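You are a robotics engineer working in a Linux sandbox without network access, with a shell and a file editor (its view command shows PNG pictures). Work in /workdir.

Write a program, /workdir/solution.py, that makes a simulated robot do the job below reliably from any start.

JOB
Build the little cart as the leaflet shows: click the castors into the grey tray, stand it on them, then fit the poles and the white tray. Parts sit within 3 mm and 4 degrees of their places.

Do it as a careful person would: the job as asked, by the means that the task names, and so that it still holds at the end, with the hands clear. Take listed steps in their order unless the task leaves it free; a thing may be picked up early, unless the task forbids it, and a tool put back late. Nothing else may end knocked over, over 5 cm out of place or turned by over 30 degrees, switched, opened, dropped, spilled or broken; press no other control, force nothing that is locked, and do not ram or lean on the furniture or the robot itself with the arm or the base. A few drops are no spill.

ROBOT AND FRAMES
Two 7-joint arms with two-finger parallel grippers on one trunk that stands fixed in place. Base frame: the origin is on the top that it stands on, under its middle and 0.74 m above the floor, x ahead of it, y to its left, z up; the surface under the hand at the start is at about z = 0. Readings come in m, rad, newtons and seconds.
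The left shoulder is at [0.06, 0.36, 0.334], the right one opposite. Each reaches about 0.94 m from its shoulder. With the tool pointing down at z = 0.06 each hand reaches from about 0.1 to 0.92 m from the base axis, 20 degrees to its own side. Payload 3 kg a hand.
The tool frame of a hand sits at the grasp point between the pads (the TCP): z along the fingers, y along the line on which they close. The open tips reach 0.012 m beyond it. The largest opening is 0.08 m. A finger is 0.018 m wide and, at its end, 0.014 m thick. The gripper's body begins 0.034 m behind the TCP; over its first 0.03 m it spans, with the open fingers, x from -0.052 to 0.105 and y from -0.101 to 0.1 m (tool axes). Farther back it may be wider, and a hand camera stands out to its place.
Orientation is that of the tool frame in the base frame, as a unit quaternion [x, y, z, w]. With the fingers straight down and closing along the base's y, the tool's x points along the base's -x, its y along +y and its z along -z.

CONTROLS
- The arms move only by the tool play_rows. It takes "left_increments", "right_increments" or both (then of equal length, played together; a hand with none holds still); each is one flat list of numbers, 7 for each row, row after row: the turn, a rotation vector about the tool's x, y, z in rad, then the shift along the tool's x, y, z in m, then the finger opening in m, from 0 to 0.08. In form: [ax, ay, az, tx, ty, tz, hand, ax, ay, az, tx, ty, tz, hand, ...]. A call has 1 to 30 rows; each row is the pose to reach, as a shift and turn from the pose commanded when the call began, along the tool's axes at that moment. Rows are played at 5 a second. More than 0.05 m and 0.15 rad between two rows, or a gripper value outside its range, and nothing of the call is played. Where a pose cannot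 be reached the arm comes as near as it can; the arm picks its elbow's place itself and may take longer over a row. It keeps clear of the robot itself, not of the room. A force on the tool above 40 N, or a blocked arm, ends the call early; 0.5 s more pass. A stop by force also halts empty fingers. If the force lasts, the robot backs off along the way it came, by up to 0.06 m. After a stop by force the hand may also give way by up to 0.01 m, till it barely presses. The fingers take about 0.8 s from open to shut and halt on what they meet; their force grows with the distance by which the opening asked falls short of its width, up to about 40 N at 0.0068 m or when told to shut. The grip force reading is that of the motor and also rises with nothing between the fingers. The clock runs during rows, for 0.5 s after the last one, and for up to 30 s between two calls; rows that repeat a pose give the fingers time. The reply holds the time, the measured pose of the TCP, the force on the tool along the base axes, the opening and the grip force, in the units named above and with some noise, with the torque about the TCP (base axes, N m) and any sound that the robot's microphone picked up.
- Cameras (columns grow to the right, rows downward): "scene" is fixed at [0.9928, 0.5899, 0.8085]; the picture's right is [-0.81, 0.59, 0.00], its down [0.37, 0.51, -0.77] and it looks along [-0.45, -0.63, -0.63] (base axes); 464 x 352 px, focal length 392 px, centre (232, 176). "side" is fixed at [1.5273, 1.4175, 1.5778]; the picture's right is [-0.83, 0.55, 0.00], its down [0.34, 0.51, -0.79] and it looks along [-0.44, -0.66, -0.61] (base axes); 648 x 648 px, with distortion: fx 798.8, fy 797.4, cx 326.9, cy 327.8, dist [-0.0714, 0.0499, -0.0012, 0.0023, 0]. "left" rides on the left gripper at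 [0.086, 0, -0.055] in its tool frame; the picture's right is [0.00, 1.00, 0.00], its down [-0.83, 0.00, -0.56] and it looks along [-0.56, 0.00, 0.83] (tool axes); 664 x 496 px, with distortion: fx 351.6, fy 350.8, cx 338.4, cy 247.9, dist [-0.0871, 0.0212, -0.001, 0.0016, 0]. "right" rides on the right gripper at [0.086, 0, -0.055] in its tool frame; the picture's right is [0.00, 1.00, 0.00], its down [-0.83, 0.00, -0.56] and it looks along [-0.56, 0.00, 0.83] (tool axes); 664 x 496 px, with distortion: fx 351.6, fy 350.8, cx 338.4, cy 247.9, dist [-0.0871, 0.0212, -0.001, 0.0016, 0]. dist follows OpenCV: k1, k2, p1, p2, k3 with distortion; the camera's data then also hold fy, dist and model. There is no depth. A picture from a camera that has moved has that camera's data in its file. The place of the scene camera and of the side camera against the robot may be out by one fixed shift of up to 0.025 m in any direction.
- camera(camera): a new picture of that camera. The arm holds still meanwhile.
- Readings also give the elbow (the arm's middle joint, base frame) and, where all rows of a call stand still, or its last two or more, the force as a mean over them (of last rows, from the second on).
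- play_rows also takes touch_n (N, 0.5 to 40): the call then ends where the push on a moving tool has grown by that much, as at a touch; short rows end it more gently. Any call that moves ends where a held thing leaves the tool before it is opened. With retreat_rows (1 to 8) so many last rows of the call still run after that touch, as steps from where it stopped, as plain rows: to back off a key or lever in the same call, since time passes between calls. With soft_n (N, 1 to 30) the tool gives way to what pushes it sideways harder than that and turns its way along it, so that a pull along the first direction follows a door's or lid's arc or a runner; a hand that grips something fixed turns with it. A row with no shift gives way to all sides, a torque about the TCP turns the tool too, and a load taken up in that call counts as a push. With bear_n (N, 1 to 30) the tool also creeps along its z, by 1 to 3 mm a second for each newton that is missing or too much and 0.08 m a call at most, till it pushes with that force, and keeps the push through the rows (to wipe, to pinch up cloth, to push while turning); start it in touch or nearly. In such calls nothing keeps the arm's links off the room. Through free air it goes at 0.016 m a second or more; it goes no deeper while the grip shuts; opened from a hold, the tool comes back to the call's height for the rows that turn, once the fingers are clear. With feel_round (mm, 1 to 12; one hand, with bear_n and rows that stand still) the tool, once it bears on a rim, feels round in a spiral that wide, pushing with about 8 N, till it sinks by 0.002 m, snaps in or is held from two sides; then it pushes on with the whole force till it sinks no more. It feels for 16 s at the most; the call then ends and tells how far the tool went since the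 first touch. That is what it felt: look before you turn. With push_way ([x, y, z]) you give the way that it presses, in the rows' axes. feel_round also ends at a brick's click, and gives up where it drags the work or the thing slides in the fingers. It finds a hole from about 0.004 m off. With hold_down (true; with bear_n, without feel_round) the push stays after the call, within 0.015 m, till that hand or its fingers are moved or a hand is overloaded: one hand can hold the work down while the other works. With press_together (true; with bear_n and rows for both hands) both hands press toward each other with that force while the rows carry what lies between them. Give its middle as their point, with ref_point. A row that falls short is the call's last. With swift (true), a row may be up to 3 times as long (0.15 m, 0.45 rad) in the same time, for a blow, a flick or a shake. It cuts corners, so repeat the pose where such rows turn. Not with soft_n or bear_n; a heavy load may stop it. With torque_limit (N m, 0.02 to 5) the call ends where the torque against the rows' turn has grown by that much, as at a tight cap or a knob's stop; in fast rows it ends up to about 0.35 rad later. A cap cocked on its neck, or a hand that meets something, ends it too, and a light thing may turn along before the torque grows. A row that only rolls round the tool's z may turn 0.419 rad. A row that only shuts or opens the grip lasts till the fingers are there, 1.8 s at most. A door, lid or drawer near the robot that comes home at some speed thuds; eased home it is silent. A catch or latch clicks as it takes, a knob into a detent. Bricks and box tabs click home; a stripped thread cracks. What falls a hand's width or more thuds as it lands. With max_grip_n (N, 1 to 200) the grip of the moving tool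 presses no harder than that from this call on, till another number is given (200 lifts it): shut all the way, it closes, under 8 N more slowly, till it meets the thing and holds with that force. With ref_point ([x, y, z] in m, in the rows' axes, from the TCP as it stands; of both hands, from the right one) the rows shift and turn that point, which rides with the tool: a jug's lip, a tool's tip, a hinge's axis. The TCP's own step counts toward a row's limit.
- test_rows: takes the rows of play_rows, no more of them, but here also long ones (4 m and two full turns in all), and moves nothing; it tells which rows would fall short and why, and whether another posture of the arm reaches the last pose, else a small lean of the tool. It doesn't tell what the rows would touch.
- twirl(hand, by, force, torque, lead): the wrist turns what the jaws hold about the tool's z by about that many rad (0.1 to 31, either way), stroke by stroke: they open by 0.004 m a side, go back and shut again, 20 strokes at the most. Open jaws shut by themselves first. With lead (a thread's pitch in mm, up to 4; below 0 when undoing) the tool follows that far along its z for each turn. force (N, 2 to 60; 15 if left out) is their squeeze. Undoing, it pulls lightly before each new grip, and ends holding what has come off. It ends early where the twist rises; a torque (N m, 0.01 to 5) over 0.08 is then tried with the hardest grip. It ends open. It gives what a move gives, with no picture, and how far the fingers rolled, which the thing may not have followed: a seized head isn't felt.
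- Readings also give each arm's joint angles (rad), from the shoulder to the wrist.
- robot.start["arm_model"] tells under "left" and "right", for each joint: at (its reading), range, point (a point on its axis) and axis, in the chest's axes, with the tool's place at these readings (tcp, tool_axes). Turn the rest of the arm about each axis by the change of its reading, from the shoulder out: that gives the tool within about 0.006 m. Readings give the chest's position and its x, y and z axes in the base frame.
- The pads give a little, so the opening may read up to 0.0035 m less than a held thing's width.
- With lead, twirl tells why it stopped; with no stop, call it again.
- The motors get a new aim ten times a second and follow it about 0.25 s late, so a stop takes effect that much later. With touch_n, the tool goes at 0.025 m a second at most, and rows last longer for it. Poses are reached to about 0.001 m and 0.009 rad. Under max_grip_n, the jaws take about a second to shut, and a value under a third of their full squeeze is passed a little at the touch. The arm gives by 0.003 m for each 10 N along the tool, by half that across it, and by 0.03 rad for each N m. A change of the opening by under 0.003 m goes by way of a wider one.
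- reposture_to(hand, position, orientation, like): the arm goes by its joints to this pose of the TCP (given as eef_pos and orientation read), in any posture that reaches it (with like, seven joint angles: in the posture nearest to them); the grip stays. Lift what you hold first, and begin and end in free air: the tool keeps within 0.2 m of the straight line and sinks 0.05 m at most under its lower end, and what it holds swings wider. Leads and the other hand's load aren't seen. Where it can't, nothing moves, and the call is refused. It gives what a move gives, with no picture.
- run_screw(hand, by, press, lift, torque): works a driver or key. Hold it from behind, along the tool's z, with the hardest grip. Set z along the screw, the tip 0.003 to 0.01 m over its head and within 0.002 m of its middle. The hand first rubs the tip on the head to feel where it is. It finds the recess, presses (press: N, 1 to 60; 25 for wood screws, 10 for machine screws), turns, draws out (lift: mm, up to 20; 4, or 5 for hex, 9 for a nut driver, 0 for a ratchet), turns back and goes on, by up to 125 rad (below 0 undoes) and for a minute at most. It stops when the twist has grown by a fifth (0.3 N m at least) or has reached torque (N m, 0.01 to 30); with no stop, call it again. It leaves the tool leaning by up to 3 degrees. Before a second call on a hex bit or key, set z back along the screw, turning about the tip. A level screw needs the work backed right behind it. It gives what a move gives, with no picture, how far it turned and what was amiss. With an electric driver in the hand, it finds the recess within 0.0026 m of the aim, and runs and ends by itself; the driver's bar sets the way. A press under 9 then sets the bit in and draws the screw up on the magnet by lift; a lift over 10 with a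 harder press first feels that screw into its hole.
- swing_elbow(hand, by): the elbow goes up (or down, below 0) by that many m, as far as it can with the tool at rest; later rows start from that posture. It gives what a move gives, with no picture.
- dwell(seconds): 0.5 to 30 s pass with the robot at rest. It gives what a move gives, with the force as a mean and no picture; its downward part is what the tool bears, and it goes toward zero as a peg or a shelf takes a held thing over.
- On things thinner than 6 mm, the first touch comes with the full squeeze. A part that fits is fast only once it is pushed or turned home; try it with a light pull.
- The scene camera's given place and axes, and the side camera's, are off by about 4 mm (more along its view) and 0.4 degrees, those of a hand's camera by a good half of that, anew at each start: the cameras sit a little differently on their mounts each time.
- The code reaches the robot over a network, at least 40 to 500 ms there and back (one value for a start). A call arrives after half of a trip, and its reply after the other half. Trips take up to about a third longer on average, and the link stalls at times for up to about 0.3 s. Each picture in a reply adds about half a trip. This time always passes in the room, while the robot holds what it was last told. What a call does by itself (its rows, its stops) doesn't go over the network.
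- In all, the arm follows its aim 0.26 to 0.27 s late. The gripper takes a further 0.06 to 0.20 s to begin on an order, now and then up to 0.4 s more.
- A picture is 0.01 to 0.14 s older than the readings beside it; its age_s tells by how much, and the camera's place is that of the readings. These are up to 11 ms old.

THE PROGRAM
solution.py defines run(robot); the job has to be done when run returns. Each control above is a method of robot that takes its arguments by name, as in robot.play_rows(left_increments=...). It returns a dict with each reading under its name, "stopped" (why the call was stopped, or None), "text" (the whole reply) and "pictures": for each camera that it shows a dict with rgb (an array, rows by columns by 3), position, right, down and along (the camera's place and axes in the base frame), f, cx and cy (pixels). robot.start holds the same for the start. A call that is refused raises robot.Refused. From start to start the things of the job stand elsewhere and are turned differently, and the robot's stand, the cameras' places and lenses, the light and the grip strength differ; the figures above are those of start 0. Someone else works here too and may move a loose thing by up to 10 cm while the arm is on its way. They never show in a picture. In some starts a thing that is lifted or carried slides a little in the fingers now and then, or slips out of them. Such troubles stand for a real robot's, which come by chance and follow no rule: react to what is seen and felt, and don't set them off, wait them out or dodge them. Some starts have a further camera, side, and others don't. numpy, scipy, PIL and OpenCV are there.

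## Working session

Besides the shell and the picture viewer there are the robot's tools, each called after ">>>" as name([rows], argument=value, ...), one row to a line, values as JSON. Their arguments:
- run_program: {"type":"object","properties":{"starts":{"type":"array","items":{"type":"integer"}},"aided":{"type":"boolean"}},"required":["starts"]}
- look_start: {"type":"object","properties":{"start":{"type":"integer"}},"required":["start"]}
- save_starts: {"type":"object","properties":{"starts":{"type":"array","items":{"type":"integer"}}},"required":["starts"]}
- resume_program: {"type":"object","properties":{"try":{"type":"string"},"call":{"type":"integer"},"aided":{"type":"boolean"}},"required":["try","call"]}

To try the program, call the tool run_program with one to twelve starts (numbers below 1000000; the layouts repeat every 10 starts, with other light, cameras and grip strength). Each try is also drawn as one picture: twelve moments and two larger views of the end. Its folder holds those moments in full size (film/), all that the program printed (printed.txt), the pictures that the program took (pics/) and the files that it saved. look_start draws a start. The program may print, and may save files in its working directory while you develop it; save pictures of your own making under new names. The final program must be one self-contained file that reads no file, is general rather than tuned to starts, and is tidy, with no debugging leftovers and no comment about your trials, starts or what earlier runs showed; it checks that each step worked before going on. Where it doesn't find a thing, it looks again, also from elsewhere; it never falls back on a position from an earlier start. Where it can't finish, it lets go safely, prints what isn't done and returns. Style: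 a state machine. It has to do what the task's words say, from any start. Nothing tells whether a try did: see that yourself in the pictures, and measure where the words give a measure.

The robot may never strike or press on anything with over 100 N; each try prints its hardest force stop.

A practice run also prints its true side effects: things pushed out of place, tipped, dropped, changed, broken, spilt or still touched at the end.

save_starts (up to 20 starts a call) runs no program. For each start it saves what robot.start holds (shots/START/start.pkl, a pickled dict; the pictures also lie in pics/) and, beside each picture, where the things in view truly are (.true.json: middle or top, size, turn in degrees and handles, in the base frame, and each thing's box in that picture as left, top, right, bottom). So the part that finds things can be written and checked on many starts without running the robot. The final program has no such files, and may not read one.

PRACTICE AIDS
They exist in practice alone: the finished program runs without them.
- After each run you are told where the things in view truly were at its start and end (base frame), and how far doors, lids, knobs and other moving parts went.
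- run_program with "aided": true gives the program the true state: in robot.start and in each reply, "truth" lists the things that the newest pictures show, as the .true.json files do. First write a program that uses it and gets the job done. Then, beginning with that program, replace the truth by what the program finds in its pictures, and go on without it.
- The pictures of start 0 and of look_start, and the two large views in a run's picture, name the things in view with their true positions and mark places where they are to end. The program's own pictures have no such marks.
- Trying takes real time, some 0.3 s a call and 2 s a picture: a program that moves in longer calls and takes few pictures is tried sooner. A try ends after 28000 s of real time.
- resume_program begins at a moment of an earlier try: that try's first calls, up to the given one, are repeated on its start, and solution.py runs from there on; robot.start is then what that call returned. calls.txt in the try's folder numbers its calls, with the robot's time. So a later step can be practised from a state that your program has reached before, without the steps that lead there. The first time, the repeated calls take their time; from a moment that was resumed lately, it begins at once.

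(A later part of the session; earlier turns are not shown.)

```bash
cd /workdir; cat src/f_scene.py src/g_planning.py
```

```text
# ------------------------------------------------------------------------------- scene

SURE = 0.5
HALF_TURN = pose(rotation=turn(Z, 180))
BELLY_UP = pose(rotation=turn(X, 180))
CART_HEIGHT = 0.089
TOP_ABOVE_CART = POLE_LENGTH - SOCKET_DEPTH - WHITE_SOCKET_DEPTH + WHITE_TRAY.height
TRAY_HALF = (0.140, 0.095)
TABLE = box((-1000, 2000), (-2000, 2000), (-1000, 0))
PEDESTALS = [rod((50, y, 0), (50, y, 200), 105) for y in (-360, 360)]
STRAY = Model([rod((0, 0, -21), (0, 0, 32), 36)], [ring((0, 0, 0), Z, 20)])
ANY_POLE = Model([rod((0, 0, -90), (0, 0, 90), 24)], [ring((0, 0, 0), Z, 8)])


class Thing:
    """A thing of the job.  It may ride on a carrier: another thing, or an arm."""

    def __init__(self, kind, model, frame=np.eye(4), carrier=None):
        self.kind, self.model = kind, model
        self.put(frame, carrier)

    def put(self, frame, carrier):
        self.carrier = carrier
        self.local = inverse(self.base) @ frame

    @property
    def base(self):
        if self.carrier is None:
            return np.eye(4)
        return self.carrier.tool if isinstance(self.carrier, Arm) else self.carrier.frame

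    @property
    def frame(self):
        return self.base @ self.local

    @property
    def centre(self):
        return self.frame[:3, 3]

    @property
    def solids(self):
        return self.model.at(self.frame)

    @property
    def holder(self):
        """The arm that bears it, or None."""
        return self.carrier.holder if isinstance(self.carrier, Thing) else self.carrier


def anything_below(height):
    return box((0, 800), (-800, 600), (-1000, height / MM))


def wall_at(y):
    return box((-1000, 2000), (-2000, y / MM - 5), (0, 2000))


def leaflet_wedge(foot, width):
    """The leaflet as a slab that leans back from the middle of its front edge."""
    return Solid(foot @ pose(rotation=turn(Y, -24)) @ pose([-0.1, 0, 0.15]), [0.1, width / 2 + 0.01, 0.15])


def leaflet_from(patch):
    """The leaflet's wedge from the longest straight stretch in the front of its patch."""
    front = np.array([(patch[patch[:, 1] == y, 0].max(), y, 0) for y in np.unique(patch[:, 1])])
    stretches = [(yaw, local[np.abs(local[:, 0] - x) < 0.003]) for yaw in range(-30, 31)
                 for local in [front @ turn(Z, yaw)] for x in local[::3, 0]]
    yaw, edge = max(stretches, key=lambda stretch: len(stretch[1]))
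    sideways = (patch @ turn(Z, yaw))[:, 1]
    middle = [edge[:, 0].mean() + 0.004, (sideways.min() + sideways.max()) / 2, 0]
    return leaflet_wedge(pose(rotation=turn(Z, yaw)) @ pose(middle), max(np.ptp(sideways), 0.42))


class Scene:
    """What is known of the table and of the things on it."""

    def __init__(self):
        self.grey = Thing("grey tray", GREY_TRAY, pose(rotation=turn(Z, 90)) @ BELLY_UP)
        self.white = Thing("white tray", WHITE_TRAY)
        self.board = Thing("board", BOARD)
        self.things, self.unknown = [], [anything_below(0.2)]
        self.table = np.zeros(CELLS.shape[:2], np.uint8)
        self.wall = wall_at(-0.68)
        self.leaflet = leaflet_wedge(pose([0.33, -0.03, 0]), 0.6)
        self.leaflet_seen = self.disturbed = False

    def on(self, carrier, kind=None):
        return [thing for thing in self.things if thing.carrier is carrier and kind in (None, thing.kind)]

    def count(self, kind):
        return sum(thing.kind == kind for thing in self.things)

    def whole(self, thing):
        """The solids of a thing and of all that rides on it."""
        return thing.solids + [solid for rider in self.on(thing) for solid in self.whole(rider)]

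    def riding(self, thing):
        """The solids that are carried along with a thing in a hand."""
        return [solid for rider in self.on(thing) if rider.holder for solid in rider.solids]

    def screens(self, *left_out):
        return [solid for thing in self.things if not thing.holder and thing not in left_out for solid in thing.solids]

    def obstacles(self, *left_out):
        return [TABLE, self.wall, self.leaflet] + PEDESTALS + self.unknown + self.screens(*left_out)

    @property
    def trays(self):
        return self.grey, self.white

    @property
    def cart_stands(self):
        """Whether the grey tray stands level on its castors."""
        grey = self.grey
        return not grey.holder and angle_between(grey.frame[:3, 2], Z) < 2 and abs(grey.centre[2] - CART_HEIGHT) < 0.005

    @property
    def poles_fitted(self):
        return len(self.on(self.grey, "pole")) == 4

    def confirm(self, thing, pictures, sigmas=FLAT, spreads=(0.004, 0.012), pivot=None):
        """Fit a thing near its known pose and keep the result, if the pictures bear it out."""
        screens = self.screens(thing) + self.riding(thing)
        best, share = thing.frame, 0.0
        for spread in spreads:
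            frame, share_now = fit(thing.model, thing.frame, pictures, sigmas, spread, screens, pivot)
            if share_now > share:
                best, share = frame, share_now
            if share > 0.7:
                break
        if share > SURE:
            thing.put(best, thing.carrier)
        return share > SURE

    def confirm_standing(self, part, pictures):
        """The same for a part that stands in a hole, where it may lean.  One good picture will do."""
        foot = part.frame @ pose(-0.075 * (part.kind == "pole") * np.sign(part.frame[2, 2]) * Z)
        choices = [pictures] + [[picture] for picture in pictures] * (len(pictures) > 1)
        return any(self.confirm(part, chosen, IN_A_HOLE, (0.003, 0.008), foot) for chosen in choices)

    def in_view(self, thing, pictures):
        points = apply(thing.frame, thing.model.edges[:, :3])
        return np.mean(np.any([picture.shows(points) for picture in pictures], axis=0)) > 0.6

    def stays(self, thing, pictures):
        """Whether nothing speaks against a tray or the board being where it was."""
        return thing in self.things and bool(
            thing.holder or not self.in_view(thing, pictures) or self.confirm(thing, pictures))

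    def update(self, pictures):
        """Take stock from pictures of the table.  What is in a hand, in the cart or out of view is kept."""
        self.things = [thing for thing in self.things if thing in (self.board, self.grey, self.white)
                       or thing.holder or thing.carrier is self.grey or not self.in_view(thing, pictures)]
        self.table |= table_top(pictures)
        self.wall = wall_at(CELLS[self.table > 0][:, 1].min())
        self.find_board(pictures)
        self.find_trays(pictures)
        if not any(tray.holder for tray in self.trays):
            self.find_the_rest(pictures)
        self.unknown = []

    def enter(self, thing, frame, share, pictures):
        """Enter a tray or the board that a search has found, if the pictures bear it out."""
        if thing is not self.board and frame[:3, 0] @ thing.frame[:3, 0] < 0:
            frame = frame @ HALF_TURN
        self.things = [other for other in self.things if other is not thing]
        thing.put(frame, None)
        if not self.confirm(thing, pictures) and share < 0.62:
            raise Trouble(f"the {thing.kind} is not found")
        self.things.append(thing)

    def find_board(self, pictures):
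        """Find the board, and the parts that stand in its holes."""
        board = self.board
        if not self.stays(board, pictures):
            self.enter(board, *search(BOARD, pictures, woodlike, 0.009, (0.155, 0.095), (pose(), HALF_TURN)), pictures)
        parts = [Thing("pole", POLE, board.frame @ seat, board) for seat in self.free_seats(board, BOARD_POLE_SEATS)]
        parts += [Thing("castor", CASTOR, board.frame @ seat, board) for seat in self.free_seats(board, BOARD_CASTOR_SEATS)]
        parts = [part for part in parts if self.in_view(part, pictures)
                 and covered(pictures, np.array([[*part.centre[:2], z] for z in np.linspace(0.048, 0.064, 5)]))]
        self.things += parts
        for part in parts:
            if not self.confirm_standing(part, pictures):
                self.things.remove(part)
                if part.kind == "pole":
                    self.things.append(Thing("unknown", ANY_POLE, part.frame, board))

    def find_trays(self, pictures):
        """Find the trays that have moved, a lost one first.  Once the poles are in, the white one may be on them."""
        grey, white = self.trays
        if white.carrier is grey:
            white.put(white.frame, None)
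        for tray in sorted((white, grey) if self.poles_fitted else (grey, white), key=lambda tray: tray in self.things):
            if self.stays(tray, pictures):
                continue
            if tray is grey and not white.holder and white.centre[2] > TOP_ABOVE_CART and self.poles_fitted:
                grey.put(pose([*white.centre[:2], CART_HEIGHT], turn(Z, heading(grey.frame[:3, 0]) + wrapped(
                    heading(white.frame[:3, 0]) - heading(grey.frame[:3, 0]), 180))), None)
            else:
                self.enter(tray, *self.search_tray(tray, pictures), pictures)
        above = apply(inverse(grey.frame) @ white.frame, POSTS) - TOP_ABOVE_CART * Z
        if not white.holder and np.abs(np.abs(above) - np.abs(POSTS)).max() < 0.012:
            white.put(white.frame, grey)

    def search_tray(self, tray, pictures):
        """The pose of a tray and its support: level on the table or the poles, or after a mishap anyhow."""
        if tray is self.grey:
            stances = [BELLY_UP] + [pose(CART_HEIGHT * Z)] * (len(self.on(tray, "castor")) == 4)
        else:
            stances = [pose(WHITE_TRAY.height * Z)] + [pose((CART_HEIGHT + TOP_ABOVE_CART) * Z)] * self.poles_fitted
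        others = [other for other in self.trays if other is not tray and other in self.things and not other.holder]
        frame, share = best_of(search(tray.model, pictures, plasticlike, tray.model.hull.moved(stance).bounds[1, 2],
                                      TRAY_HALF, [stance], [other.centre for other in others]) for stance in stances)
        if not self.disturbed:
            return frame, share
        wheels = [HOOD.moved(castor.local) for castor in self.on(tray, "castor")]
        screens = self.screens(self.board, tray, *self.on(tray)) + [self.leaflet] + PEDESTALS
        level = fit(tray.model, frame, pictures, FLAT, 0.004, screens + [wheel.moved(frame) for wheel in wheels])
        print("level", level[0][:3, 3], level[0][:3, 2], level[1])  # dev
        if level[1] > 0.78:
            return level
        floors = self.board.solids + [other.model.hull.moved(other.frame) for other in others]
        leaning = locate_tray(tray.model, wheels, pictures, self.table, screens, floors)
        print("leaning", leaning[0][:3, 3], leaning[0][:3, 2], leaning[1])  # dev
        return leaning if leaning[1] > level[1] + 0.05 else level

    def find_the_rest(self, pictures):
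        """Enter the leaflet, and whatever lies loose on the table, the board or a tray."""
        def loose(*more_screens):
            return unexplained(pictures, self.table, heights(self.board.solids),
                               self.screens(self.board) + holes + PEDESTALS + list(more_screens))

        def is_leaflet(patch):
            return len(patch) * CELL ** 2 > 0.006 and patch[:, 0].mean() < 0.4

        holes = [solid.moved(self.board.frame) for solid in BOARD_HOLE_MOUTHS]
        if not self.leaflet_seen or any(map(is_leaflet, loose(self.leaflet))):
            for patch in filter(is_leaflet, loose()):
                self.leaflet, self.leaflet_seen = leaflet_from(patch), True
        found = loose(self.leaflet)
        for tray in self.trays if self.count("castor") < 4 else ():
            found += dark_patches(pictures, tray.solids[0], self.screens(*self.trays, self.board))
        for patch in sorted(found, key=len, reverse=True):
            if all(np.linalg.norm(patch.mean(0) - other.centre) > 0.04 for other in self.on(None, "stray")):
                self.things.append(Thing("stray", STRAY, pose(patch.mean(0))))

    def guess_pole(self, pictures):
        """The likeliest pose of a loose pole, or None if nothing in the pictures looks like one."""
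        trays, poles = self.trays, [thing for thing in self.things if thing.kind == "pole"]
        rims = [solid for tray in trays for solid in tray.solids if solid.bounds[1, 2] > tray.solids[0].bounds[1, 2]]
        screens = rims + [pole.solids[0] for pole in poles] + [self.leaflet] + PEDESTALS
        solids = [solid for thing in (*trays, *poles, self.board) for solid in thing.solids] + [TABLE]
        frame, likeness = locate_pole(pictures, self.table, screens, [tray.solids[0] for tray in trays], solids)
        print("pole guess", frame[:3, 3], frame[:3, 2], likeness)  # dev
        return frame if likeness > 0.15 * len(pictures) else None

    def enter_pole(self, guess, pictures):
        """Enter a loose pole, if the pictures show one about there.  It takes the place of what was not known."""
        vague = [thing for thing in self.things if thing.kind in ("stray", "unknown")]
        frame, share = best_of(fit(POLE, guess @ pose(slide * Z), pictures, FREE, 0.004, self.screens(*vague))
                               for slide in np.arange(-0.03, 0.031, 0.01))
        print("pole fit", frame[:3, 3], frame[:3, 2], share)  # dev
        if share > SURE:
            pole = Thing("pole", POLE, frame)
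            skin = skin_of(pole.solids, 0.01)
            self.things = [pole] + [t for t in self.things if t not in vague or clearance(t.solids, skin) > 0.01]
        return share > SURE

    def free_seats(self, carrier, frames):
        taken = [thing.local[:3, 3] for thing in self.on(carrier)]
        return [frame for frame in frames if all(np.linalg.norm(frame[:3, 3] - other) > 0.03 for other in taken)]

    def table_seats(self, part, stances, near, step):
        """Poses in which a part has room all round on the table, with their costs: near a point and away from the edge."""
        inland = cv2.distanceTransform(np.pad(self.table, 1), cv2.DIST_L2, 3)[1:-1, 1:-1] * CELL
        costs = (5 * np.linalg.norm(CELLS - near[:2], axis=-1) + 15 * (0.15 - inland).clip(0))[::step, ::step].ravel()
        spots = np.insert(CELLS[::step, ::step].reshape(-1, 2), 2, 0.0, 1)
        around = [solid for solid in self.obstacles(part, *self.on(part)) if solid is not TABLE]
        skin = apply(inverse(part.frame), skin_of(self.whole(part), 0.014))
        radius = max(np.sort(np.ptp(skin, axis=0))[1] / 2, 0.05)
        room = np.min([solid.distance(spots + 0.005 * Z) for solid in around] + [under(spots, inland) - 0.01], axis=0)
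        found = []
        for k in np.flatnonzero(room > radius)[np.argsort(costs[room > radius])]:
            for frame in (shifted(stance, spots[k]) for stance in stances):
                points = apply(frame, skin)
                margin = min(clearance(around, points, 0.04), under(points, inland).min())
                found += [(frame, costs[k] + 30 * (0.04 - margin))] * bool(margin > 0.012)
            if len(found) >= 12 * len(stances):
                break
        return sorted(found, key=lambda seat: seat[1])


# ---------------------------------------------------------------------------- planning

# A grasp is the tool's pose in the frame of a part; a rough one will only do to bring the part to
# where it is taken anew.  A seat is a pose of the part on a carrier (None for the table or the
# air), how deep it goes in, and the force that tells it is home.
Grasp = namedtuple("Grasp", "frame opening width cost rough", defaults=(False,))
Seat = namedtuple("Seat", "carrier local depth force cost", defaults=(0.0, 3.0, 0.0))
Plan = namedtuple("Plan", "grasp seat")

HOVER = 0.025
LIFT = 0.045


def seat_frame(seat):
    return seat.local if seat.carrier is None else seat.carrier.frame @ seat.local


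def hover(seat, grasp):
    """The tool's pose with the part a little above its seat."""
    return shifted(seat_frame(seat) @ grasp.frame, (seat.depth + HOVER) * Z)


def withdrawn(frame, distance):
    """A tool pose drawn back from a grasp, as nearly straight up as the open fingers allow."""
    slope = frame[2, 1]
    return shifted(frame, distance * unit(Z - slope * frame[:3, 1] - slope ** 2 * frame[:3, 2]))


def spun(frame, step):
    """The pose turned about the vertical through its origin, all the way round."""
    return [pose(frame[:3, 3], turn(Z, yaw) @ frame[:3, :3]) for yaw in range(0, 360, step)]


def castor_grasps():
    """By the faces of the wheel from all round; where room is short, askew or by the tread."""
    grasps = []
    for angle, side in itertools.product(range(-170, 181, 10), (0, 180)):
        by_faces = pose(rotation=turn(Y, angle) @ turn(Z, side))
        grasps += [Grasp(by_faces @ pose(0.005 * Z), 0.056, WHEEL_WIDTH, 0.0),
                   Grasp(by_faces @ pose(-0.002 * Z), 0.056, WHEEL_WIDTH, 0.3),
                   Grasp(by_faces @ pose(-0.006 * Z), 0.044, WHEEL_WIDTH, 1.0)]
        grasps += [Grasp(by_faces @ pose(rotation=turn(axis, skew)) @ pose(depth * Z), 0.062, 0.042, 5.0, True)
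                   for (axis, depth), skew in itertools.product(((X, -0.01), (Z, -0.003)), (-20, 20))]
        if abs(angle) <= 90:
            by_tread = pose(rotation=turn(X, angle) @ turn(Z, side + 90)) @ pose(-0.005 * Z)
            grasps.append(Grasp(by_tread, 0.068, 0.0445, 2.0))
    return grasps


def pole_grasps():
    """Near one end: from beyond the end, or aslant as for a pole that lies."""
    grasps = []
    for end, spin in itertools.product((0, 180), range(0, 360, 30)):
        near_end = pose(rotation=turn(Y, end) @ turn(Z, spin)) @ pose((POLE_LENGTH / 2 - 0.021) * Z)
        grasps.append(Grasp(near_end @ pose(rotation=DOWN), 0.036, 2 * POLE_RADIUS, 0.0))
        for angle, side in itertools.product((60, 75, 90), (0, 180)):
            aslant = near_end @ pose(rotation=turn(Y, angle) @ DOWN @ turn(Z, side)) @ pose(-0.0075 * Z)
            grasps.append(Grasp(aslant, 0.03, 2 * POLE_RADIUS, 1.0))
    return grasps


def tray_grasps(tray):
    """By a long wall from the open side, best in its middle and square to it; or roughly, by a rib on the belly."""
    grasps = []
    for side, yaw in itertools.product((-1, 1), (0, 180)):
        for along, lean in itertools.product((0, -0.04, 0.04), (0, -25, 25)):
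            depth = 0.002 if lean else 0.005
            wall = pose([along, side * WALL_Y, tray.rim - depth], turn(Y, lean) @ turn(Z, yaw) @ DOWN)
            grasps.append(Grasp(wall, 0.036, 0.0035, 100 * abs(along) + abs(lean) / 5))
        for along in (0, -0.008, 0.008):
            rib = pose([along, side * RIB_Y, -tray.height - 0.0015], turn(Z, yaw))
            grasps.append(Grasp(rib, 0.03, 0.004, 30 * abs(along), True))
    return grasps


class Planner:
    """Chooses a grasp and a seat for a part so that the hand has room at both and gets there.

    The seats come in tiers.  The first holds those where the part is to end; from a seat of a
    later tier it has to be taken anew, for a seat of an earlier one.  The later seats of a tray
    are in the air, and there it is the other hand that takes it.
    """

    MOST_ROUTES = 40

    def __init__(self, scene, arm, part, tiers, shunned):
        self.arm, self.neighbour, self.tiers, self.shunned = arm, arm.other.bulk, tiers, shunned
        self.hands_over = part in scene.trays
        self.most_tilt = {"castor": 72, "pole": 95}.get(part.kind, 106)
        self.own = [solid.moved(inverse(part.frame)) for solid in scene.whole(part)]
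        self.around = scene.obstacles(part, *scene.on(part))
        self.hands, self.tables = {}, []
        grasps = tray_grasps(part.model) if self.hands_over else pole_grasps() if part.kind == "pole" else castor_grasps()
        self.grasps = [g for g in grasps if clearance(self.own, apply(g.frame, self.hand(g)), 0.01) > 0.0005]

    def successor(self):
        """The planner for the hand that takes the part anew."""
        twin = copy.copy(self)
        if self.hands_over:
            twin.arm, twin.neighbour = self.arm.other, []
        return twin

    def hand(self, grasp):
        if grasp.opening not in self.hands:
            self.hands[grasp.opening] = hand_points(grasp.opening)
        return self.hands[grasp.opening]

    def strain(self, grasp, frame):
        """A cost that grows as the open hand leans or gets less room, with the part at this pose."""
        frame = frame @ grasp.frame
        if -frame[2, 2] < np.cos(np.radians(self.most_tilt)):
            return np.inf
        room = clearance(self.around, apply(frame, self.hand(grasp)), 0.014)
        return np.inf if room < 0.0015 else ((0.014 - room) / 0.009) ** 2 + (tilt(frame) / 45) ** 2

    def table(self, tier):
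        """For the seats of a tier: the strains by seat and grasp, and the cost of going on from each seat."""
        while len(self.tables) <= tier:
            seats = self.tiers[len(self.tables)]
            strains = np.array([[self.strain(grasp, frame) for grasp in self.grasps] for frame in map(seat_frame, seats)])
            strains = strains.reshape(len(seats), len(self.grasps))
            onward = np.array([seat.cost for seat in seats], float)
            if self.tables:
                ends = np.vstack([earlier + cost[:, None] for earlier, cost in self.tables]).min(0, initial=np.inf)
                onward += 2 + (strains + ends + [grasp.cost for grasp in self.grasps]).min(1, initial=np.inf)
            self.tables.append((strains, onward))
        return self.tables[tier]

    def approach(self, start, grasp):
        """The tool's pose and the joint angles once the part is lifted, or None if the arm does not get to it."""
        arm = self.arm
        if start is None:
            return arm.aim, arm.joints
        there = start @ grasp.frame
        if any(distance < 0.03 and angle < 15 for distance, angle in (gap_between(there, other) for other in self.shunned)):
            return None
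        solids = self.around + self.neighbour + [solid.moved(start) for solid in self.own]
        lifted = shifted(there, LIFT * Z)
        route = Router(arm.chain, self.hand(grasp), solids).route(arm.aim, arm.joints, withdrawn(there, LIFT), [there, lifted])
        return route and (lifted, route.joints)

    def carry(self, lifted, joints, grasp, seat, may_swing=True):
        """The route on which the part gets over its seat, or None."""
        load = hand_points(grasp.width, [solid.moved(inverse(grasp.frame)) for solid in self.own])
        router = Router(self.arm.chain, load, self.around + self.neighbour, True)
        return router.route(lifted, joints, hover(seat, grasp), [seat_frame(seat) @ grasp.frame], may_swing=may_swing)

    def suits(self, grasp, tier):
        last = tier == len(self.tiers) - 1
        return grasp.rough == last if self.hands_over else last or not grasp.rough

    def options(self, tier, start, held):
        """The pairs of grasp and seat in a tier that leave the hand room, the cheapest first."""
        seats, grasps = self.tiers[tier], [held] if held else self.grasps
        first = [np.inf if not self.suits(grasp, tier) else 0.0 if held else grasp.cost + self.strain(grasp, start)
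                 for grasp in grasps]
        if not seats or np.isinf(first).all():
            return []
        frames = np.array([grasp.frame for grasp in grasps])
        if held:
            picks = self.arm.aim[None]
            onward = self.table(tier)[1] if tier else np.array([seat.cost for seat in seats])
            costs = np.array([[self.strain(held, seat_frame(seat))] for seat in seats])
        else:
            picks, (strains, onward) = start @ frames, self.table(tier)
            costs = strains + first
        puts = np.array([seat_frame(seat) for seat in seats])[:, None] @ frames
        turns = np.abs(wrapped(yaw_of(picks) - yaw_of(self.arm.aim))) + np.abs(wrapped(yaw_of(puts) - yaw_of(picks)))
        costs = costs + onward[:, None] + turns / 900
        order = np.argsort(costs, axis=None)[:np.isfinite(costs).sum()]
        return [Plan(grasps[g], seats[s]) for s, g in zip(*np.unravel_index(order, costs.shape))]

    def choose(self, start=None, held=None, tiers=None):
        """The best plan for the part, which lies at a start pose or is held by a grasp; or None.

        A plan in which the arm has to swing the part round by its joints is the last resort of its tier.
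        """
        approaches = {}
        for tier in range(len(self.tiers) if tiers is None else tiers):
            refused, dead_ends, last_resort = set(), set(), None
            for grasp, seat in self.options(tier, start, held):
                way = grasp.frame[:3, :3].round(2).tobytes()
                if way not in approaches:
                    approaches[way] = self.approach(start, grasp)
                if not approaches[way] or (way, id(seat)) in refused or id(seat) in dead_ends:
                    continue
                route = self.carry(*approaches[way], grasp, seat, last_resort is None)
                refused.add((way, id(seat)))
                if route and tier and not self.successor().choose(seat_frame(seat), tiers=tier):
                    dead_ends.add(id(seat))
                elif route and route.stops:
                    last_resort = Plan(grasp, seat)
                elif route:
                    return Plan(grasp, seat)
                if len(refused) + 3 * len(dead_ends) > self.MOST_ROUTES:
                    break
            if last_resort:
                return last_resort
        return None
```

```bash
cd /workdir; sed -n 1,270p src/h_job.py
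```

```text
# --------------------------------------------------------------------------------- job

CASTOR_AT_REST = [pose(0.0225 * Z, turn(Y, angle)) for angle in (85, -135)]
EMPTY = 0.001
CART_PLACE = np.array([0.48, -0.07])
HANDOVER_PLACES = [(0.52, y, z) for y in (-0.04, 0.05, 0.22) for z in (0.14, 0.18, 0.24, 0.32)]
SURVEY_PLACES = [(0.52, 0.0, 0), (0.44, 0.08, 0), (0.60, -0.05, 0), (0.50, 0.05, 30)]


class Job:
    """The state machine.  Each state does one step and returns the next state."""

    MOST_STEPS = 400
    MOST_SETBACKS = 8

    def __init__(self, robot):
        self.rig, self.scene = Rig(robot), Scene()
        self.left, self.right = self.rig.left, self.rig.right
        self.calibrated = self.cart_placed = self.built = False
        self.overview = []
        self.part = self.grasp = self.seat = None
        self.failed_picks = []
        self.misses = self.snags = self.setbacks = self.parts_fitted = 0

    def run(self, state=None):
        state = state or self.survey
        for _ in range(self.MOST_STEPS):
            try:
                state = state()
            except Trouble as trouble:
                self.setbacks += 1
                print(f"{state.__name__}: {trouble}")
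                state = self.recover if self.setbacks <= self.MOST_SETBACKS else None
            if state is None:
                break
        self.finish()

    # ---- moving and looking

    def rest(self, arm):
        """Take an arm to its own side of the table; tells whether there was a way."""
        target = tool([0.45, 0.47 * arm.sign - 0.04, 0.38], -45 * arm.sign)
        return gap_between(arm.aim, target)[0] < 0.02 or arm.try_travel(target, self.scene.obstacles())

    def use(self, arm):
        """Get the other arm out of the way of this one."""
        if not (self.rest(arm.other) or self.rest(arm) and self.rest(arm.other)):
            raise Trouble(f"the {arm.other.side} arm has no clear way to its side")
        return arm

    def arms_for(self, point):
        """Both arms, the handier one first."""
        return (self.left, self.right) if point[1] > 0.1 else (self.right, self.left)

    def look_from(self, arm, position, yaw, pitch):
        """A picture from this place of the camera, in a list that is empty if there is no way there."""
        there = arm.try_travel(camera_pose(position, yaw, pitch), self.scene.obstacles(), least_room=0.02)
        return [arm.look()] if there else []

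    def look_toward(self, arm, point, screens, choices, earlier=()):
        """The same for the first choice of distance, yaw and pitch that gives a new and open view of a point."""
        probes = point + 0.02 * np.array([Z, Z + X, Z - X, Z + Y, Z - Y])
        for distance, yaw, pitch in choices:
            looks = tool((0, 0, 0), yaw, pitch)[:3, :3] @ turn(Y, 8) @ CAMERA_LOOKS
            eye = point - distance * looks
            if hidden(screens, eye, probes).any() or any(angle_between(looks, point - p.eye) < 20 for p in earlier):
                continue
            for picture in self.look_from(arm, eye, yaw, pitch):
                return [picture]
        return []

    def look_at(self, arm, point, distance, count=1):
        """Pictures of what is at a point, from different directions above it; fewer if there are no more open views."""
        screens, pictures = [solid for solid in self.scene.screens() if solid.distance(point) > 0.015], []
        for _ in range(count):
            choices = itertools.product(distance + np.array([0, 0.06, 0.13, 0.2]),
                                        yaw_of(arm.aim) + np.array([0, 60, -60, 120, -120, 180]), (22, 0, 45))
            pictures += self.look_toward(arm, point, screens, choices, pictures)
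        return pictures

    def look_round(self, arm, point, distance):
        """Pictures of a point from above and from four sides."""
        return [picture for yaw in (-60, 30, 120, 210) for picture in self.look_toward(
            arm, point, [], itertools.product((distance, distance + 0.07), (yaw, yaw - 25, yaw + 25), (0, 12)))]

    def side_views(self, arm, point):
        """Pictures of a point from the arm's own side of the table, from low down and from higher up."""
        yaws = -arm.sign * np.array([90, 65, 115, 40])
        return [picture for pitch in (-35, -10)
                for picture in self.look_toward(arm, point, [], itertools.product((0.38, 0.31, 0.46), yaws, [pitch]))]

    # ---- taking stock

    def survey(self):
        """Look at the whole table; after each further setback from other places.  A hand with a part keeps still."""
        x, aside, yaw = SURVEY_PLACES[max(self.setbacks - 1, 0) % len(SURVEY_PLACES)]
        busy = self.part.holder if self.part else None
        pictures = []
        for arm, places in ((self.left, (0.05, 0.32)), (self.right, (-0.53, -0.25))):
            if arm is busy:
                continue
            if not busy and (arm is self.right or self.scene.things):
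                self.use(arm)
            own = [picture for y in places for picture in self.look_from(arm, (x, y + aside, 0.48), yaw, 32)]
            if arm.lens.table is None and own:
                arm.lens.learn_colours(own)
            pictures += own
        if busy:
            pictures += self.side_views(busy.other, self.scene.grey.centre * (1, 1, 0))
        if not pictures:
            raise Trouble("neither camera gets over the table")
        self.overview = pictures
        self.scene.update(pictures)
        return self.decide if self.calibrated else self.calibrate_cameras

    def calibrate_cameras(self):
        grey = self.scene.grey
        for arm in (self.right, self.left):
            self.use(arm)
            pictures = []
            for offset, yaw, pitch in (((0, 0, 0.34), 0, 25), ((-0.11, 0, 0.28), 0, 0), ((0, 0.07, 0.35), 90, 15),
                                       ((0.1, 0, 0.28), 160, 0), ((0, 0, 0.34), 160, 25)):
                position = grey.centre + np.array(offset) * (1, arm.sign, 1)
                pictures += self.look_from(arm, position, -arm.sign * yaw, pitch)
            if len(pictures) < 3:
                raise Trouble(f"the {arm.side} camera gets too few views of the grey tray")
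            before = arm.lens.correction
            frame, share = calibrate(arm.lens, pictures, grey.model, grey.frame)
            print("calibrated", share)  # dev
            if share < 0.75:
                arm.lens.correction = before
                raise Trouble("the views of the grey tray disagree")
            grey.put(frame, None)
        self.calibrated = True
        self.scene.update(self.overview)
        return self.decide

    def decide(self):
        """Go on with the part in hand, or with the first step of the leaflet that is not done."""
        scene, grey = self.scene, self.scene.grey
        if len(scene.on(grey)) > self.parts_fitted:
            self.parts_fitted, self.setbacks = len(scene.on(grey)), 0
        if self.part:
            return self.hand_over if self.part in scene.trays and self.grasp.rough else self.place
        if len(scene.on(grey, "castor")) < 4:
            return self.fetch_castor
        self.cart_placed |= scene.cart_stands and np.linalg.norm(grey.centre[:2] - CART_PLACE) < 0.08
        if not (scene.cart_stands and self.cart_placed):
            return self.fetch_grey_tray
        if not scene.poles_fitted:
            return self.fetch_pole if scene.count("pole") >= 4 else self.seek_pole
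        return self.inspect if scene.white.carrier is grey else self.fetch_white_tray

    # ---- where a part may go

    def planner(self, arm, part):
        """A planner with the part's seats in the cart, and with those from which it can be taken anew."""
        scene, grey, board = self.scene, self.scene.grey, self.scene.board
        if part.kind == "castor":
            tiers = [[Seat(grey, frame, 0.012, 10.0, 4 * (grey.frame @ frame)[:2, 3].sum())
                      for frame in scene.free_seats(grey, CART_CASTOR_SEATS)],
                     [Seat(board, frame @ pose(SHOULDER, turn(Z, yaw)) @ pose(-SHOULDER), 0.011, 5.0)
                      for frame in scene.free_seats(board, BOARD_CASTOR_SEATS) for yaw in range(0, 360, 30)],
                     self.table_seats(part, [frame for rest in CASTOR_AT_REST for frame in spun(rest, 45)], part.centre)]
        elif part.kind == "pole":
            tiers = [self.pole_seats(grey, CART_POLE_SEATS, SOCKET_DEPTH), self.pole_seats(board, BOARD_POLE_SEATS, 0.03)]
        elif part is grey:
            tiers = [self.table_seats(part, spun(pose(CART_HEIGHT * Z, turn(Z, 90)), 180), CART_PLACE), self.air_seats(arm)]
        else:
            tiers = [[Seat(grey, frame, WHITE_SOCKET_DEPTH, 5.0) for frame in spun(pose(TOP_ABOVE_CART * Z), 180)],
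                     self.air_seats(arm)]
        return Planner(scene, arm, part, tiers, self.failed_picks)

    def pole_seats(self, carrier, frames, depth):
        return [Seat(carrier, turned @ pose(rotation=turn(X, end)), depth, 6.0, 2 * (carrier.frame @ frame)[0, 3])
                for frame in self.scene.free_seats(carrier, frames) for turned in spun(frame, 30) for end in (0, 180)]

    def table_seats(self, part, stances, near):
        step, depth = (5, 0.02) if part in self.scene.trays else (15, 0.0)
        return [Seat(None, frame, depth, cost=cost) for frame, cost in self.scene.table_seats(part, stances, near, step)]

    @staticmethod
    def air_seats(giver):
        """Where a hand may hold a tray with its open side toward the other hand: low, and best on its long side."""
        return [Seat(None, pose(place, turn(X, 90 * giver.sign) @ turn(Z, roll)), cost=25 * place[2] + 8 * place[1] + roll % 180 / 90)
                for place in HANDOVER_PLACES for roll in range(0, 360, 90)]

    # ---- fetching

    def fetch_castor(self):
        """Those on the board go first, which makes room for the loose ones."""
        scene = self.scene
        for stray in sorted(scene.on(None, "stray"), key=lambda thing: -thing.centre[0]):
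            if scene.count("castor") < 4 and not scene.on(scene.board, "castor"):
                self.identify(stray)
        return self.fetch(scene.on(scene.board, "castor") + scene.on(None, "castor"), "castor")

    def identify(self, stray):
        arm = self.use(self.arms_for(stray.centre)[0])
        pictures = self.look_at(arm, stray.centre, 0.22, 2)
        frame, share = locate_castor(stray.centre, pictures, self.scene.screens(stray)) if pictures else (stray.frame, 0)
        print("stray", stray.centre, frame[:3, 3], frame[:3, 2], share)  # dev
        if share > SURE:
            stray.kind, stray.model = "castor", CASTOR
            stray.put(frame, None)
        else:
            stray.kind = "unknown"

    def fetch_grey_tray(self):
        return self.fetch([self.scene.grey], "grey tray")

    def seek_pole(self):
        """Look for a lost pole round whatever is not explained, then in the grey tray, then at the board."""
        scene = self.scene
        places = [thing.centre for thing in scene.things if thing.kind in ("stray", "unknown")]
        scene.unknown = [anything_below(0.25)]
        for place in places[:2] + [scene.grey.centre, scene.board.centre, scene.white.centre]:
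            arm = self.use(self.arms_for(place)[0])
            pictures = self.look_round(arm, place * (1, 1, 0) + 0.06 * Z, 0.42)
            guess = scene.guess_pole(pictures)
            if guess is not None and scene.enter_pole(guess, pictures + self.look_at(arm, guess[:3, 3], 0.28, 2)):
                scene.unknown = []
                return self.decide
        raise Trouble("a pole is not found")

    def fetch_pole(self):
        return self.fetch(self.scene.on(None, "pole") + self.scene.on(self.scene.board, "pole"), "pole")

    def fetch_white_tray(self):
        return self.fetch([self.scene.white], "white tray")

    def fetch(self, parts, name):
        """Take and lift the first of the parts for which there is a plan."""
        if not parts:
            raise Trouble(f"no further {name} is found")
        for rank, part in itertools.product((0, 1), parts):
            belly_up = part in self.scene.trays and part.frame[2, 2] < 0
            arm = self.use(((self.left, self.right) if belly_up else self.arms_for(part.centre))[rank])
            plan = self.planner(arm, part).choose(part.frame)
            if plan:
                print("plan", arm.side, part.kind, part.centre, "tilts", round(tilt(part.frame @ plan.grasp.frame)), round(tilt(seat_frame(plan.seat) @ plan.grasp.frame)), plan.grasp.cost, seat_frame(plan.seat)[:3, 3])  # dev
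                self.seat, self.misses, self.snags = plan.seat, 0, 0
                self.failed_picks.append(part.frame @ plan.grasp.frame)
                if self.take(arm, part, plan.grasp):
                    self.failed_picks = []
                    arm.shift(LIFT * Z, 0.008)
                    self.check_grip()
                elif len(self.failed_picks) % 3 == 0:
                    raise Trouble(f"the way to the {name} is not clear")
                return self.decide
        self.failed_picks = []
        raise Trouble(f"there is no way to take a {name}")

    def take(self, arm, part, grasp):
        """Come up to a part, making sure on the way that it is still there, and close on it.

        Tells whether the way to it was still clear after these closer looks.
        """
        scene = self.scene
        arm.opening = grasp.opening
        for distance in (0.14, LIFT):
            target = part.frame @ grasp.frame
            if arm.try_travel(withdrawn(target, distance), scene.obstacles(), [target] * (distance == LIFT), 0.1 * distance):
                self.check_place(part, arm.look())
        target = part.frame @ grasp.frame
        if not arm.try_travel(withdrawn(target, LIFT), scene.obstacles(), [target]):
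            return False
        blocked = arm.feel(target, 4) and gap_between(arm.tool, target)[0] > 0.004
        frame = part.frame
        if blocked or not max(0.7 * grasp.width - 0.002, EMPTY) < arm.grip(0.0) < grasp.width + 0.005:
```

```bash
cd /workdir; sed -n 271,510p src/h_job.py; cat devrun.py; cat go.sh build.sh st.sh; cat ed.py
```

```text
            arm.grip(grasp.opening)
            arm.move(withdrawn(arm.aim, LIFT), 0.01)
            raise Trouble(f"the fingers did not {'get round' if blocked else 'close on'} the {part.kind}")
        part.put(frame, arm)
        part.local[1, 3] = inverse(grasp.frame)[1, 3]
        self.part, self.grasp = part, grasp._replace(width=arm.width)
        self.note_hold()
        return True

    def check_place(self, part, picture):
        """See that a part is where it is thought to be, on the table or in the other hand."""
        if part.holder:
            self.check_hold([picture])
        elif picture.inside(picture.project(part.centre), 30):
            if not self.scene.confirm(part, [picture], FLAT if part in self.scene.trays else NEAR):
                raise Trouble(f"the {part.kind} is not where it was")

    def note_hold(self):
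        arm = self.part.holder
        arm.load = [solid.moved(inverse(arm.tool)) for solid in self.scene.whole(self.part)]
        self.grasp = self.grasp._replace(frame=inverse(self.part.local))

    def holds(self):
        return self.part.holder.width > max(0.6 * self.grasp.width, EMPTY)

    def check_grip(self):
        if not self.holds():
            raise Trouble(f"the {self.part.kind} has slipped out of the fingers")

    def check_hold(self, pictures):
        """See how the part lies in the fingers now: it may have slid out a little, or else sideways, or turned."""
        self.check_grip()
        part, hand = self.part, self.part.holder.tool
        pictures, screens = [picture.of_the_load() for picture in pictures], self.scene.screens() + self.scene.riding(part)
        outward = [pose(z * Z) for z in (0, 0.007, 0.014, 0.021)]
        otherwise = [slide @ change for slide in outward for change in
                     [pose(x * X) for x in (-0.016, -0.008, 0.008, 0.016)]
                     + [pose(rotation=turn(axis, angle)) for axis in (Y, Z) for angle in (-18, 18)]]
        fits = []
        for changes, enough in ((outward[:1], 0.8), (outward[1:], 0.74), (otherwise, 0.58)):
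            fits += [fit(part.model, hand @ change @ part.local, pictures, IN_HAND, 0.004, screens, hand) for change in changes]
            best = max(fits, key=lambda found: found[1] - gap_between(found[0], part.frame)[1] / 300)[0]
            frame, share = fit(part.model, best, pictures, IN_HAND, 0.002, screens, hand)
            print("    hold", len(fits), round(share, 2), np.round((inverse(hand) @ frame - part.local)[:3, 3] * 1000, 1), round(gap_between(frame, part.frame)[1], 1))  # dev
            if share > enough:
                part.put(frame, part.holder)
                self.note_hold()
                return
        raise Trouble(f"it does not show how the {part.kind} lies in the fingers")

    # ---- placing

    def choose_seat(self):
        """The seat that was planned for the part in hand, or another if that one no longer does."""
        arm, planner = self.part.holder, self.planner(self.part.holder, self.part)
        if not (np.isfinite(planner.strain(self.grasp, seat_frame(self.seat)))
                and planner.carry(arm.aim, arm.joints, self.grasp, self.seat)):
            plan = planner.choose(held=self.grasp)
            if plan is None:
                raise Trouble(f"there is no way to put the {self.part.kind} anywhere")
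            self.seat = plan.seat
            print("new seat", seat_frame(self.seat)[:3, 3])  # dev
        return self.seat

    def hand_over(self):
        """Turn a tray on edge by its rib, and take it from its open side with the other hand."""
        tray, giver = self.part, self.use(self.part.holder)
        giver.travel(hover(self.choose_seat(), self.grasp), self.scene.obstacles())
        self.check_grip()
        plan = self.planner(giver, tray).successor().choose(tray.frame, tiers=1)
        if not (plan and self.take(giver.other, tray, plan.grasp)):
            raise Trouble(f"the {giver.other.side} hand has no way to the {tray.kind}")
        self.seat, giver.load = plan.seat, []
        giver.grip(0.04)
        giver.move(giver.aim @ pose(-0.08 * Z), 0.02)
        return self.decide

    def place(self):
        """Bring the part in hand over its seat, look, and lower it until it is home.

        The other hand's camera is called in for a tray, for a pole held aslant, and after a miss.
        """
        scene, part, arm = self.scene, self.part, self.use(self.part.holder)
        self.check_grip()
        seat = self.choose_seat()
        goal = seat_frame(seat) @ self.grasp.frame
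        arm.travel(hover(seat, self.grasp), scene.obstacles(), [goal])
        self.check_grip()
        if seat.carrier is None:
            self.cart_placed |= part is scene.grey
            return self.lay_down
        pictures = [] if part is scene.white else [arm.look()]
        if part is scene.white or self.misses or part.kind == "pole" and tilt(arm.aim) > 20:
            pictures += self.side_views(arm.other, seat_frame(seat)[:3, 3] - 0.04 * Z)
        self.misses += 1
        self.check_hold(pictures)
        if not scene.confirm(seat.carrier, pictures):
            raise Trouble(f"the {seat.carrier.kind} is not where it was")
        distance, angle = gap_between(goal, seat_frame(seat) @ self.grasp.frame)
        if distance < 0.012 and angle < 8 and self.insert(seat):
            return self.decide
        if self.misses % 4 == 0:
            raise Trouble(f"the {part.kind} does not go home")
        return self.place

    def insert(self, seat):
        """Lower the part into its seat, feeling round if it lands on a rim.  Lets go and tells so if it is home."""
        part, arm = self.part, self.part.holder
        goal = seat_frame(seat) @ self.grasp.frame
        arm.move(hover(seat, self.grasp), 0.01)
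        arm.feel(shifted(goal, (seat.depth + 0.005) * Z), 3)
        print("  miss", np.round((arm.tool - goal)[:3, 3] * 1000, 1))  # dev
        arm.heard_click = False
        arm.feel(shifted(goal, -0.003 * Z), seat.force, 0.002)
        print("  high", round((arm.tool - goal)[2, 3] * 1000, 1), arm.heard_click, arm.read("wrist_force"))  # dev
        if part is not self.scene.white and not arm.heard_click and 0.004 < (arm.tool - goal)[2, 3] < seat.depth + 0.004:
            arm.feel_round(seat.force)
            print("  felt", np.round((arm.tool - goal)[:3, 3] * 1000, 1), arm.heard_click, self.rig.reading["text"][:300])  # dev
        self.check_grip()
        must_click = part.kind == "castor" and seat.carrier is self.scene.grey
        home = arm.heard_click if must_click else (arm.tool - goal)[2, 3] < 0.004
        if home:
            self.let_go(seat_frame(seat), seat.carrier)
        else:
            arm.move(hover(seat, self.grasp), 0.008)
        return home

    def lay_down(self):
        """Lower the part in hand until something bears it, let go, and look how it lies."""
        part, arm = self.part, self.part.holder
        height = min(solid.bounds[0, 2] for solid in self.scene.whole(part))
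        arm.feel(shifted(arm.aim, -(height + 0.012) * Z), 6 if part in self.scene.trays else 3, 0.003)
        print("  laid", part.centre, part.frame[:3, 2])  # dev
        on_seat = gap_between(part.frame, seat_frame(self.seat))[0] < 0.03
        self.let_go(seat_frame(self.seat) if on_seat else part.frame, None)
        return self.survey

    def let_go(self, frame, carrier):
        """Open the hand that has the part, which is then at this pose, and draw it back."""
        arm = self.part.holder
        self.part.put(frame, carrier)
        self.part, arm.load = None, []
        arm.grip(self.grasp.opening)
        arm.move(withdrawn(arm.aim, LIFT), 0.02)

    # ---- ending

    def inspect(self):
        """See that the white tray is down on all four poles."""
        scene, white = self.scene, self.scene.white
        pictures = self.side_views(self.use(self.arms_for(white.centre)[0]), white.centre - 0.04 * Z)
        if not (scene.confirm(scene.grey, pictures) and scene.confirm(white, pictures, TILTED)):
            raise Trouble("the cart is not where it was")
        print("  gaps", self.gaps() * 1000, white.local[:3, 3])  # dev
        self.built = self.gaps().max() < 0.0025
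        return None if self.built else self.press_white_tray

    def gaps(self):
        """How far the white tray stands above its place at each corner."""
        return apply(self.scene.white.local, POSTS)[:, 2] - TOP_ABOVE_CART

    def press_white_tray(self):
        """Press on the corner that stands highest.  If that has not helped, the tray is fitted anew."""
        scene, white = self.scene, self.scene.white
        self.misses += 1
        if self.misses % 4 == 0:
            white.put(white.frame, None)
            return self.decide
        corner = apply(white.frame, POSTS)[self.gaps().argmax()]
        arm = self.use(self.arms_for(corner)[0])
        arm.grip(0.0)
        arm.travel(tool(corner + 0.03 * Z, yaw_of(arm.aim)), scene.obstacles())
        arm.feel(shifted(arm.aim, -0.045 * Z), 15)
        arm.shift(0.04 * Z)
        return self.inspect

    def recover(self):
        """Give up a part that is no longer in the fingers, put down one that keeps giving trouble, and take stock anew."""
        scene, part = self.scene, self.part
        if part and part.holder.width < EMPTY:
            part.holder.load, part.holder.opening, self.part = [], self.grasp.opening, None
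            part.put(part.frame, None)
            scene.things.remove(part)
        only_castors_loose = scene.count("pole") == 4 and all(tray in scene.things for tray in scene.trays)
        scene.unknown = [] if self.part else [anything_below(0.09 if only_castors_loose else 0.25)]
        scene.disturbed = self.calibrated
        self.snags += 1
        return self.set_down if self.part and (self.snags > 1 or not self.holds()) else self.survey

    def set_down(self):
        """Put the part in hand where it can be taken anew: a pole in the board, or else in a clear place on the table."""
        scene, part, arm = self.scene, self.part, self.part.holder
        self.rest(arm.other)
        stances = [frame @ part.local for frame in spun(tool((0, 0, 0), yaw_of(arm.aim)), 45)]
        skin = apply(inverse(part.frame), skin_of(scene.whole(part), 0.01))
        seats = self.table_seats(part, [pose(-(skin @ s[2, :3]).min() * Z, s[:3, :3]) for s in stances], part.centre)
        if part.kind == "pole":
            seats = self.pole_seats(scene.board, BOARD_POLE_SEATS, 0.03) + seats
        planner, tried = self.planner(arm, part), []
        for seat in seats:
            place = seat_frame(seat)
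            if tuple(place[:3, 3].round(2)) in tried or np.isinf(planner.strain(self.grasp, place)):
                continue
            if arm.try_travel(hover(seat, self.grasp), scene.obstacles(), [place @ self.grasp.frame]):
                self.seat = seat
                if seat.carrier is None:
                    break
                if self.insert(seat):
                    return self.survey
                tried.append(tuple(place[:3, 3].round(2)))
        return self.lay_down

    def finish(self):
        """Leave the hands empty and clear of the work, and tell how far the job has got."""
        scene = self.scene
        scene.unknown = []
        for step in (self.set_down, self.lay_down, lambda: self.let_go(self.part.frame, None)):
            if self.part:
                self.attempt(step)
        self.attempt(lambda: self.rest(self.use(self.right)))
        undone = [(len(scene.on(scene.grey, "castor")) < 4, "clicking in the castors"),
                  (not scene.cart_stands, "standing the grey tray on its castors"),
                  (not scene.poles_fitted, "fitting the poles"),
                  (True, "fitting the white tray")]
        print("The cart is built." if self.built else "Not done: " + ", ".join(step for open_, step in undone if open_) + ".")

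    @staticmethod
    def attempt(step):
        try:
            step()
        except Trouble as trouble:
            print(f"finish: {trouble}")


def run(robot):
    Job(robot).run()
"""dev entry: runs cart.Job under the Spy, tracing states and fits into trace.txt"""
import sys; sys.path.insert(0,'/workdir')
from devrig import *
import os, importlib.util, shutil, traceback, re
def load_cart():
    shutil.copy('/workdir/cart_run.py','cart_used.py')
    spec=importlib.util.spec_from_file_location('cart','cart_used.py'); m=importlib.util.module_from_spec(spec); sys.modules['cart']=m; spec.loader.exec_module(m); return m
STATES='set_down lay_down survey calibrate_cameras fetch_castor fetch_grey_tray fetch_pole fetch_white_tray hand_over place inspect press_white_tray recover finish seek_pole seek_castor'.split()
MODELS='GREY_TRAY WHITE_TRAY BOARD CASTOR POLE STRAY ANY_POLE'.split()
def relink(cart,job):
    sc=job.scene; sc.grey.model,sc.white.model=cart.GREY_TRAY,cart.WHITE_TRAY
    for t in sc.things+[sc.grey,sc.white,sc.board]:
        for n in MODELS:
            m=getattr(cart,n,None)
            if m and getattr(t.model,'name',None)==n: t.model=m
def instrument(cart,spy,job):
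    t0=time.time(); cart.Job.MOST_SETBACKS=int(open('/workdir/setbacks').read())
    for n in MODELS:
        if hasattr(cart,n): getattr(cart,n).name=n
    def wrap(name):
        f=getattr(cart.Job,name)
        def g(self):
            spy.tag=name; print(f'== {name} call {spy.calls} pic {spy.n} t {spy.rd["t"]:.0f} real {time.time()-t0:.0f} cpu {time.process_time():.0f}',flush=True)
            rig=job.rig; r=rig.robot; rd=rig.reading; rig.robot=None; rig.reading={k:v for k,v in rd.items() if k!='pictures'}
            ov=job.overview; job.overview=ov if name=='calibrate_cameras' else []; pickle.dump((name,job),open(f"state{spy.calls}.pkl","wb")); job.overview=ov; rig.robot=r; rig.reading=rd
            return f(self)
        g.__name__=name; setattr(cart.Job,name,g)
    for n in STATES:
        if hasattr(cart.Job,n): wrap(n)
    cf=cart.Scene.confirm; fit=cart.fit; last=[]
    def fit2(*a,**k):
        r=fit(*a,**k); last.append(round(r[1],2)); return r
    cart.fit=fit2
    def confirm(self,thing,pictures,*a,**k):
        last.clear(); b=thing.frame; r=cf(self,thing,pictures,*a,**k); d,ang=cart.gap_between(b,thing.frame)
        if spy.tag not in('survey','calibrate_cameras') or thing.kind not in('pole','castor'): print(f'    fit {thing.kind} pic{spy.n-1} {last} moved {d*1000:.1f} {ang:.1f} -> {desc(thing.frame)}')
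        return r
    cart.Scene.confirm=confirm
    up=cart.Scene.update
    def update(self,pictures):
        up(self,pictures); print('    things',' '.join(f"{t.kind[:3]}@{getattr(t.carrier,'kind',getattr(t.carrier,'side','-'))[:2]}"+(f'{np.round(t.centre*1000)}' if t.carrier is None else '') for t in self.things))
    cart.Scene.update=update
    import json; drops=json.load(open('/workdir/drops')); rng=np.random.default_rng(int(abs(spy.start['right_eef_pos'][0]*1e4+spy.start['right_wrist_force'][0]*10))+drops.get('seed',0)); arun=cart.Arm.run; dropped=[]
    drops=drops.get(os.path.basename(os.getcwd()).split('start')[-1],drops.get('all',{}))
    def run2(self,poses,**o):
        kind=job.part and job.part.kind
        if self.load and len(poses)>12 and spy.tag in('place','hand_over') and drops.get(kind) and job.part.holder is self and (share:=drops[kind].pop(0)):
            k=min(int(len(poses)*share),len(poses)); n=max(0,k-20); poses=poses+[poses[-1]]*4
            if n: arun(self,poses[:n],**o)
            w=self.width; call=job.rig.call
            def call2(control,**a):
                for key in a:
                    if 'increments' in key: r=np.array(a[key]).reshape(-1,7); r[k-n:,6]=min(0.08,w+0.016); a[key]=r.ravel().tolist()
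                return call(control,**a)
            job.rig.call=call2; self.play(poses[n:k+4]); del job.rig.call
            self.grip(min(0.08,w+0.016))
            if 'tray' in kind: self.move(self.aim@cart.pose(-0.03*cart.Z))
            self.grip(0.0); print('  DROPPED',kind,self.tool[:3,3],self.width)
            raise cart.Trouble('dropped on purpose')
        return arun(self,poses,**o)
    cart.Arm.run=run2
    ins=cart.Job.insert
    def insert(self,seat):
        off=drops.get('offset')
        if off and (d:=off.pop(0)):
            a=rng.uniform(0,6.28); print('  OFFSET',d,a); self.grasp=self.grasp._replace(frame=cart.inverse(cart.seat_frame(seat))@cart.shifted(cart.seat_frame(seat)@self.grasp.frame,np.array([np.cos(a),np.sin(a),0])*d/1000))
        return ins(self,seat)
    cart.Job.insert=insert
def traced(spy,f):
    out=sys.stdout; sys.stdout=open('trace.txt','w',buffering=1)
    try: f()
    except Exception: traceback.print_exc(file=sys.stdout); print('CRASH')
    sys.stdout.close(); sys.stdout=out
    lines=open('trace.txt').read().split('\n')
    bad=[l[:90] for l in lines if re.match(r'^[a-z_]+: |The cart|Not done|CRASH|\w+Error',l)]
    print('; '.join(bad[:7]+bad[7:][-2:]), '| t',spy.rd['t'],'calls',spy.calls)
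def run(robot):
    cart=load_cart(); spy=Spy(robot,False); job=cart.Job(spy); instrument(cart,spy,job); traced(spy,job.run)
def resume(robot,path,hook=None):
    cart=load_cart(); spy=Spy(robot,False); name,job=pickle.load(open(path,'rb')); job.rig.robot=spy; job.rig.call('dwell',seconds=0.5)
    spy.calls=int(re.findall(r'state(\d+)',path)[0])+1
    relink(cart,job); instrument(cart,spy,job)
    def go():
        n=(hook(cart,job) if hook else None) or name
        job.run(getattr(job,n))
    traced(spy,go)
# go.sh [statefile]: freeze the sources and write a dev solution.py
cd /workdir; sh build.sh; python -c "import cart" && cp cart.py cart_run.py
if [ -n "$1" ]; then printf "import sys; sys.path.insert(0,'/workdir')\nimport devrun\ndef run(robot): devrun.resume(robot,'/workdir/runs/$1')\n" > solution.py
else printf "import sys; sys.path.insert(0,'/workdir')\nimport devrun\ndef run(robot): devrun.run(robot)\n" > solution.py; fi
cd /workdir && cat src/*.py > cart.py
grep -v "^  \[[0-9]*\] \|^    fit \|^    things" /workdir/runs/$1/trace.txt | cut -c1-${2:-150}
def sub(path,a,b,count=1):
    path='/workdir/src/'+path; s=open(path).read(); assert a in s,(path,a); open(path,'w').write(s.replace(a,b,count))
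def between(path,a,b,new):
    path='/workdir/src/'+path; s=open(path).read(); i=s.index(a); j=s.index(b,i) if b else len(s); open(path,'w').write(s[:i]+new+s[j:])
A,B,C,D,E,F,G,H='a_geometry.py b_models.py c_pictures.py d_search.py e_arms.py f_scene.py g_planning.py h_job.py'.split()
```

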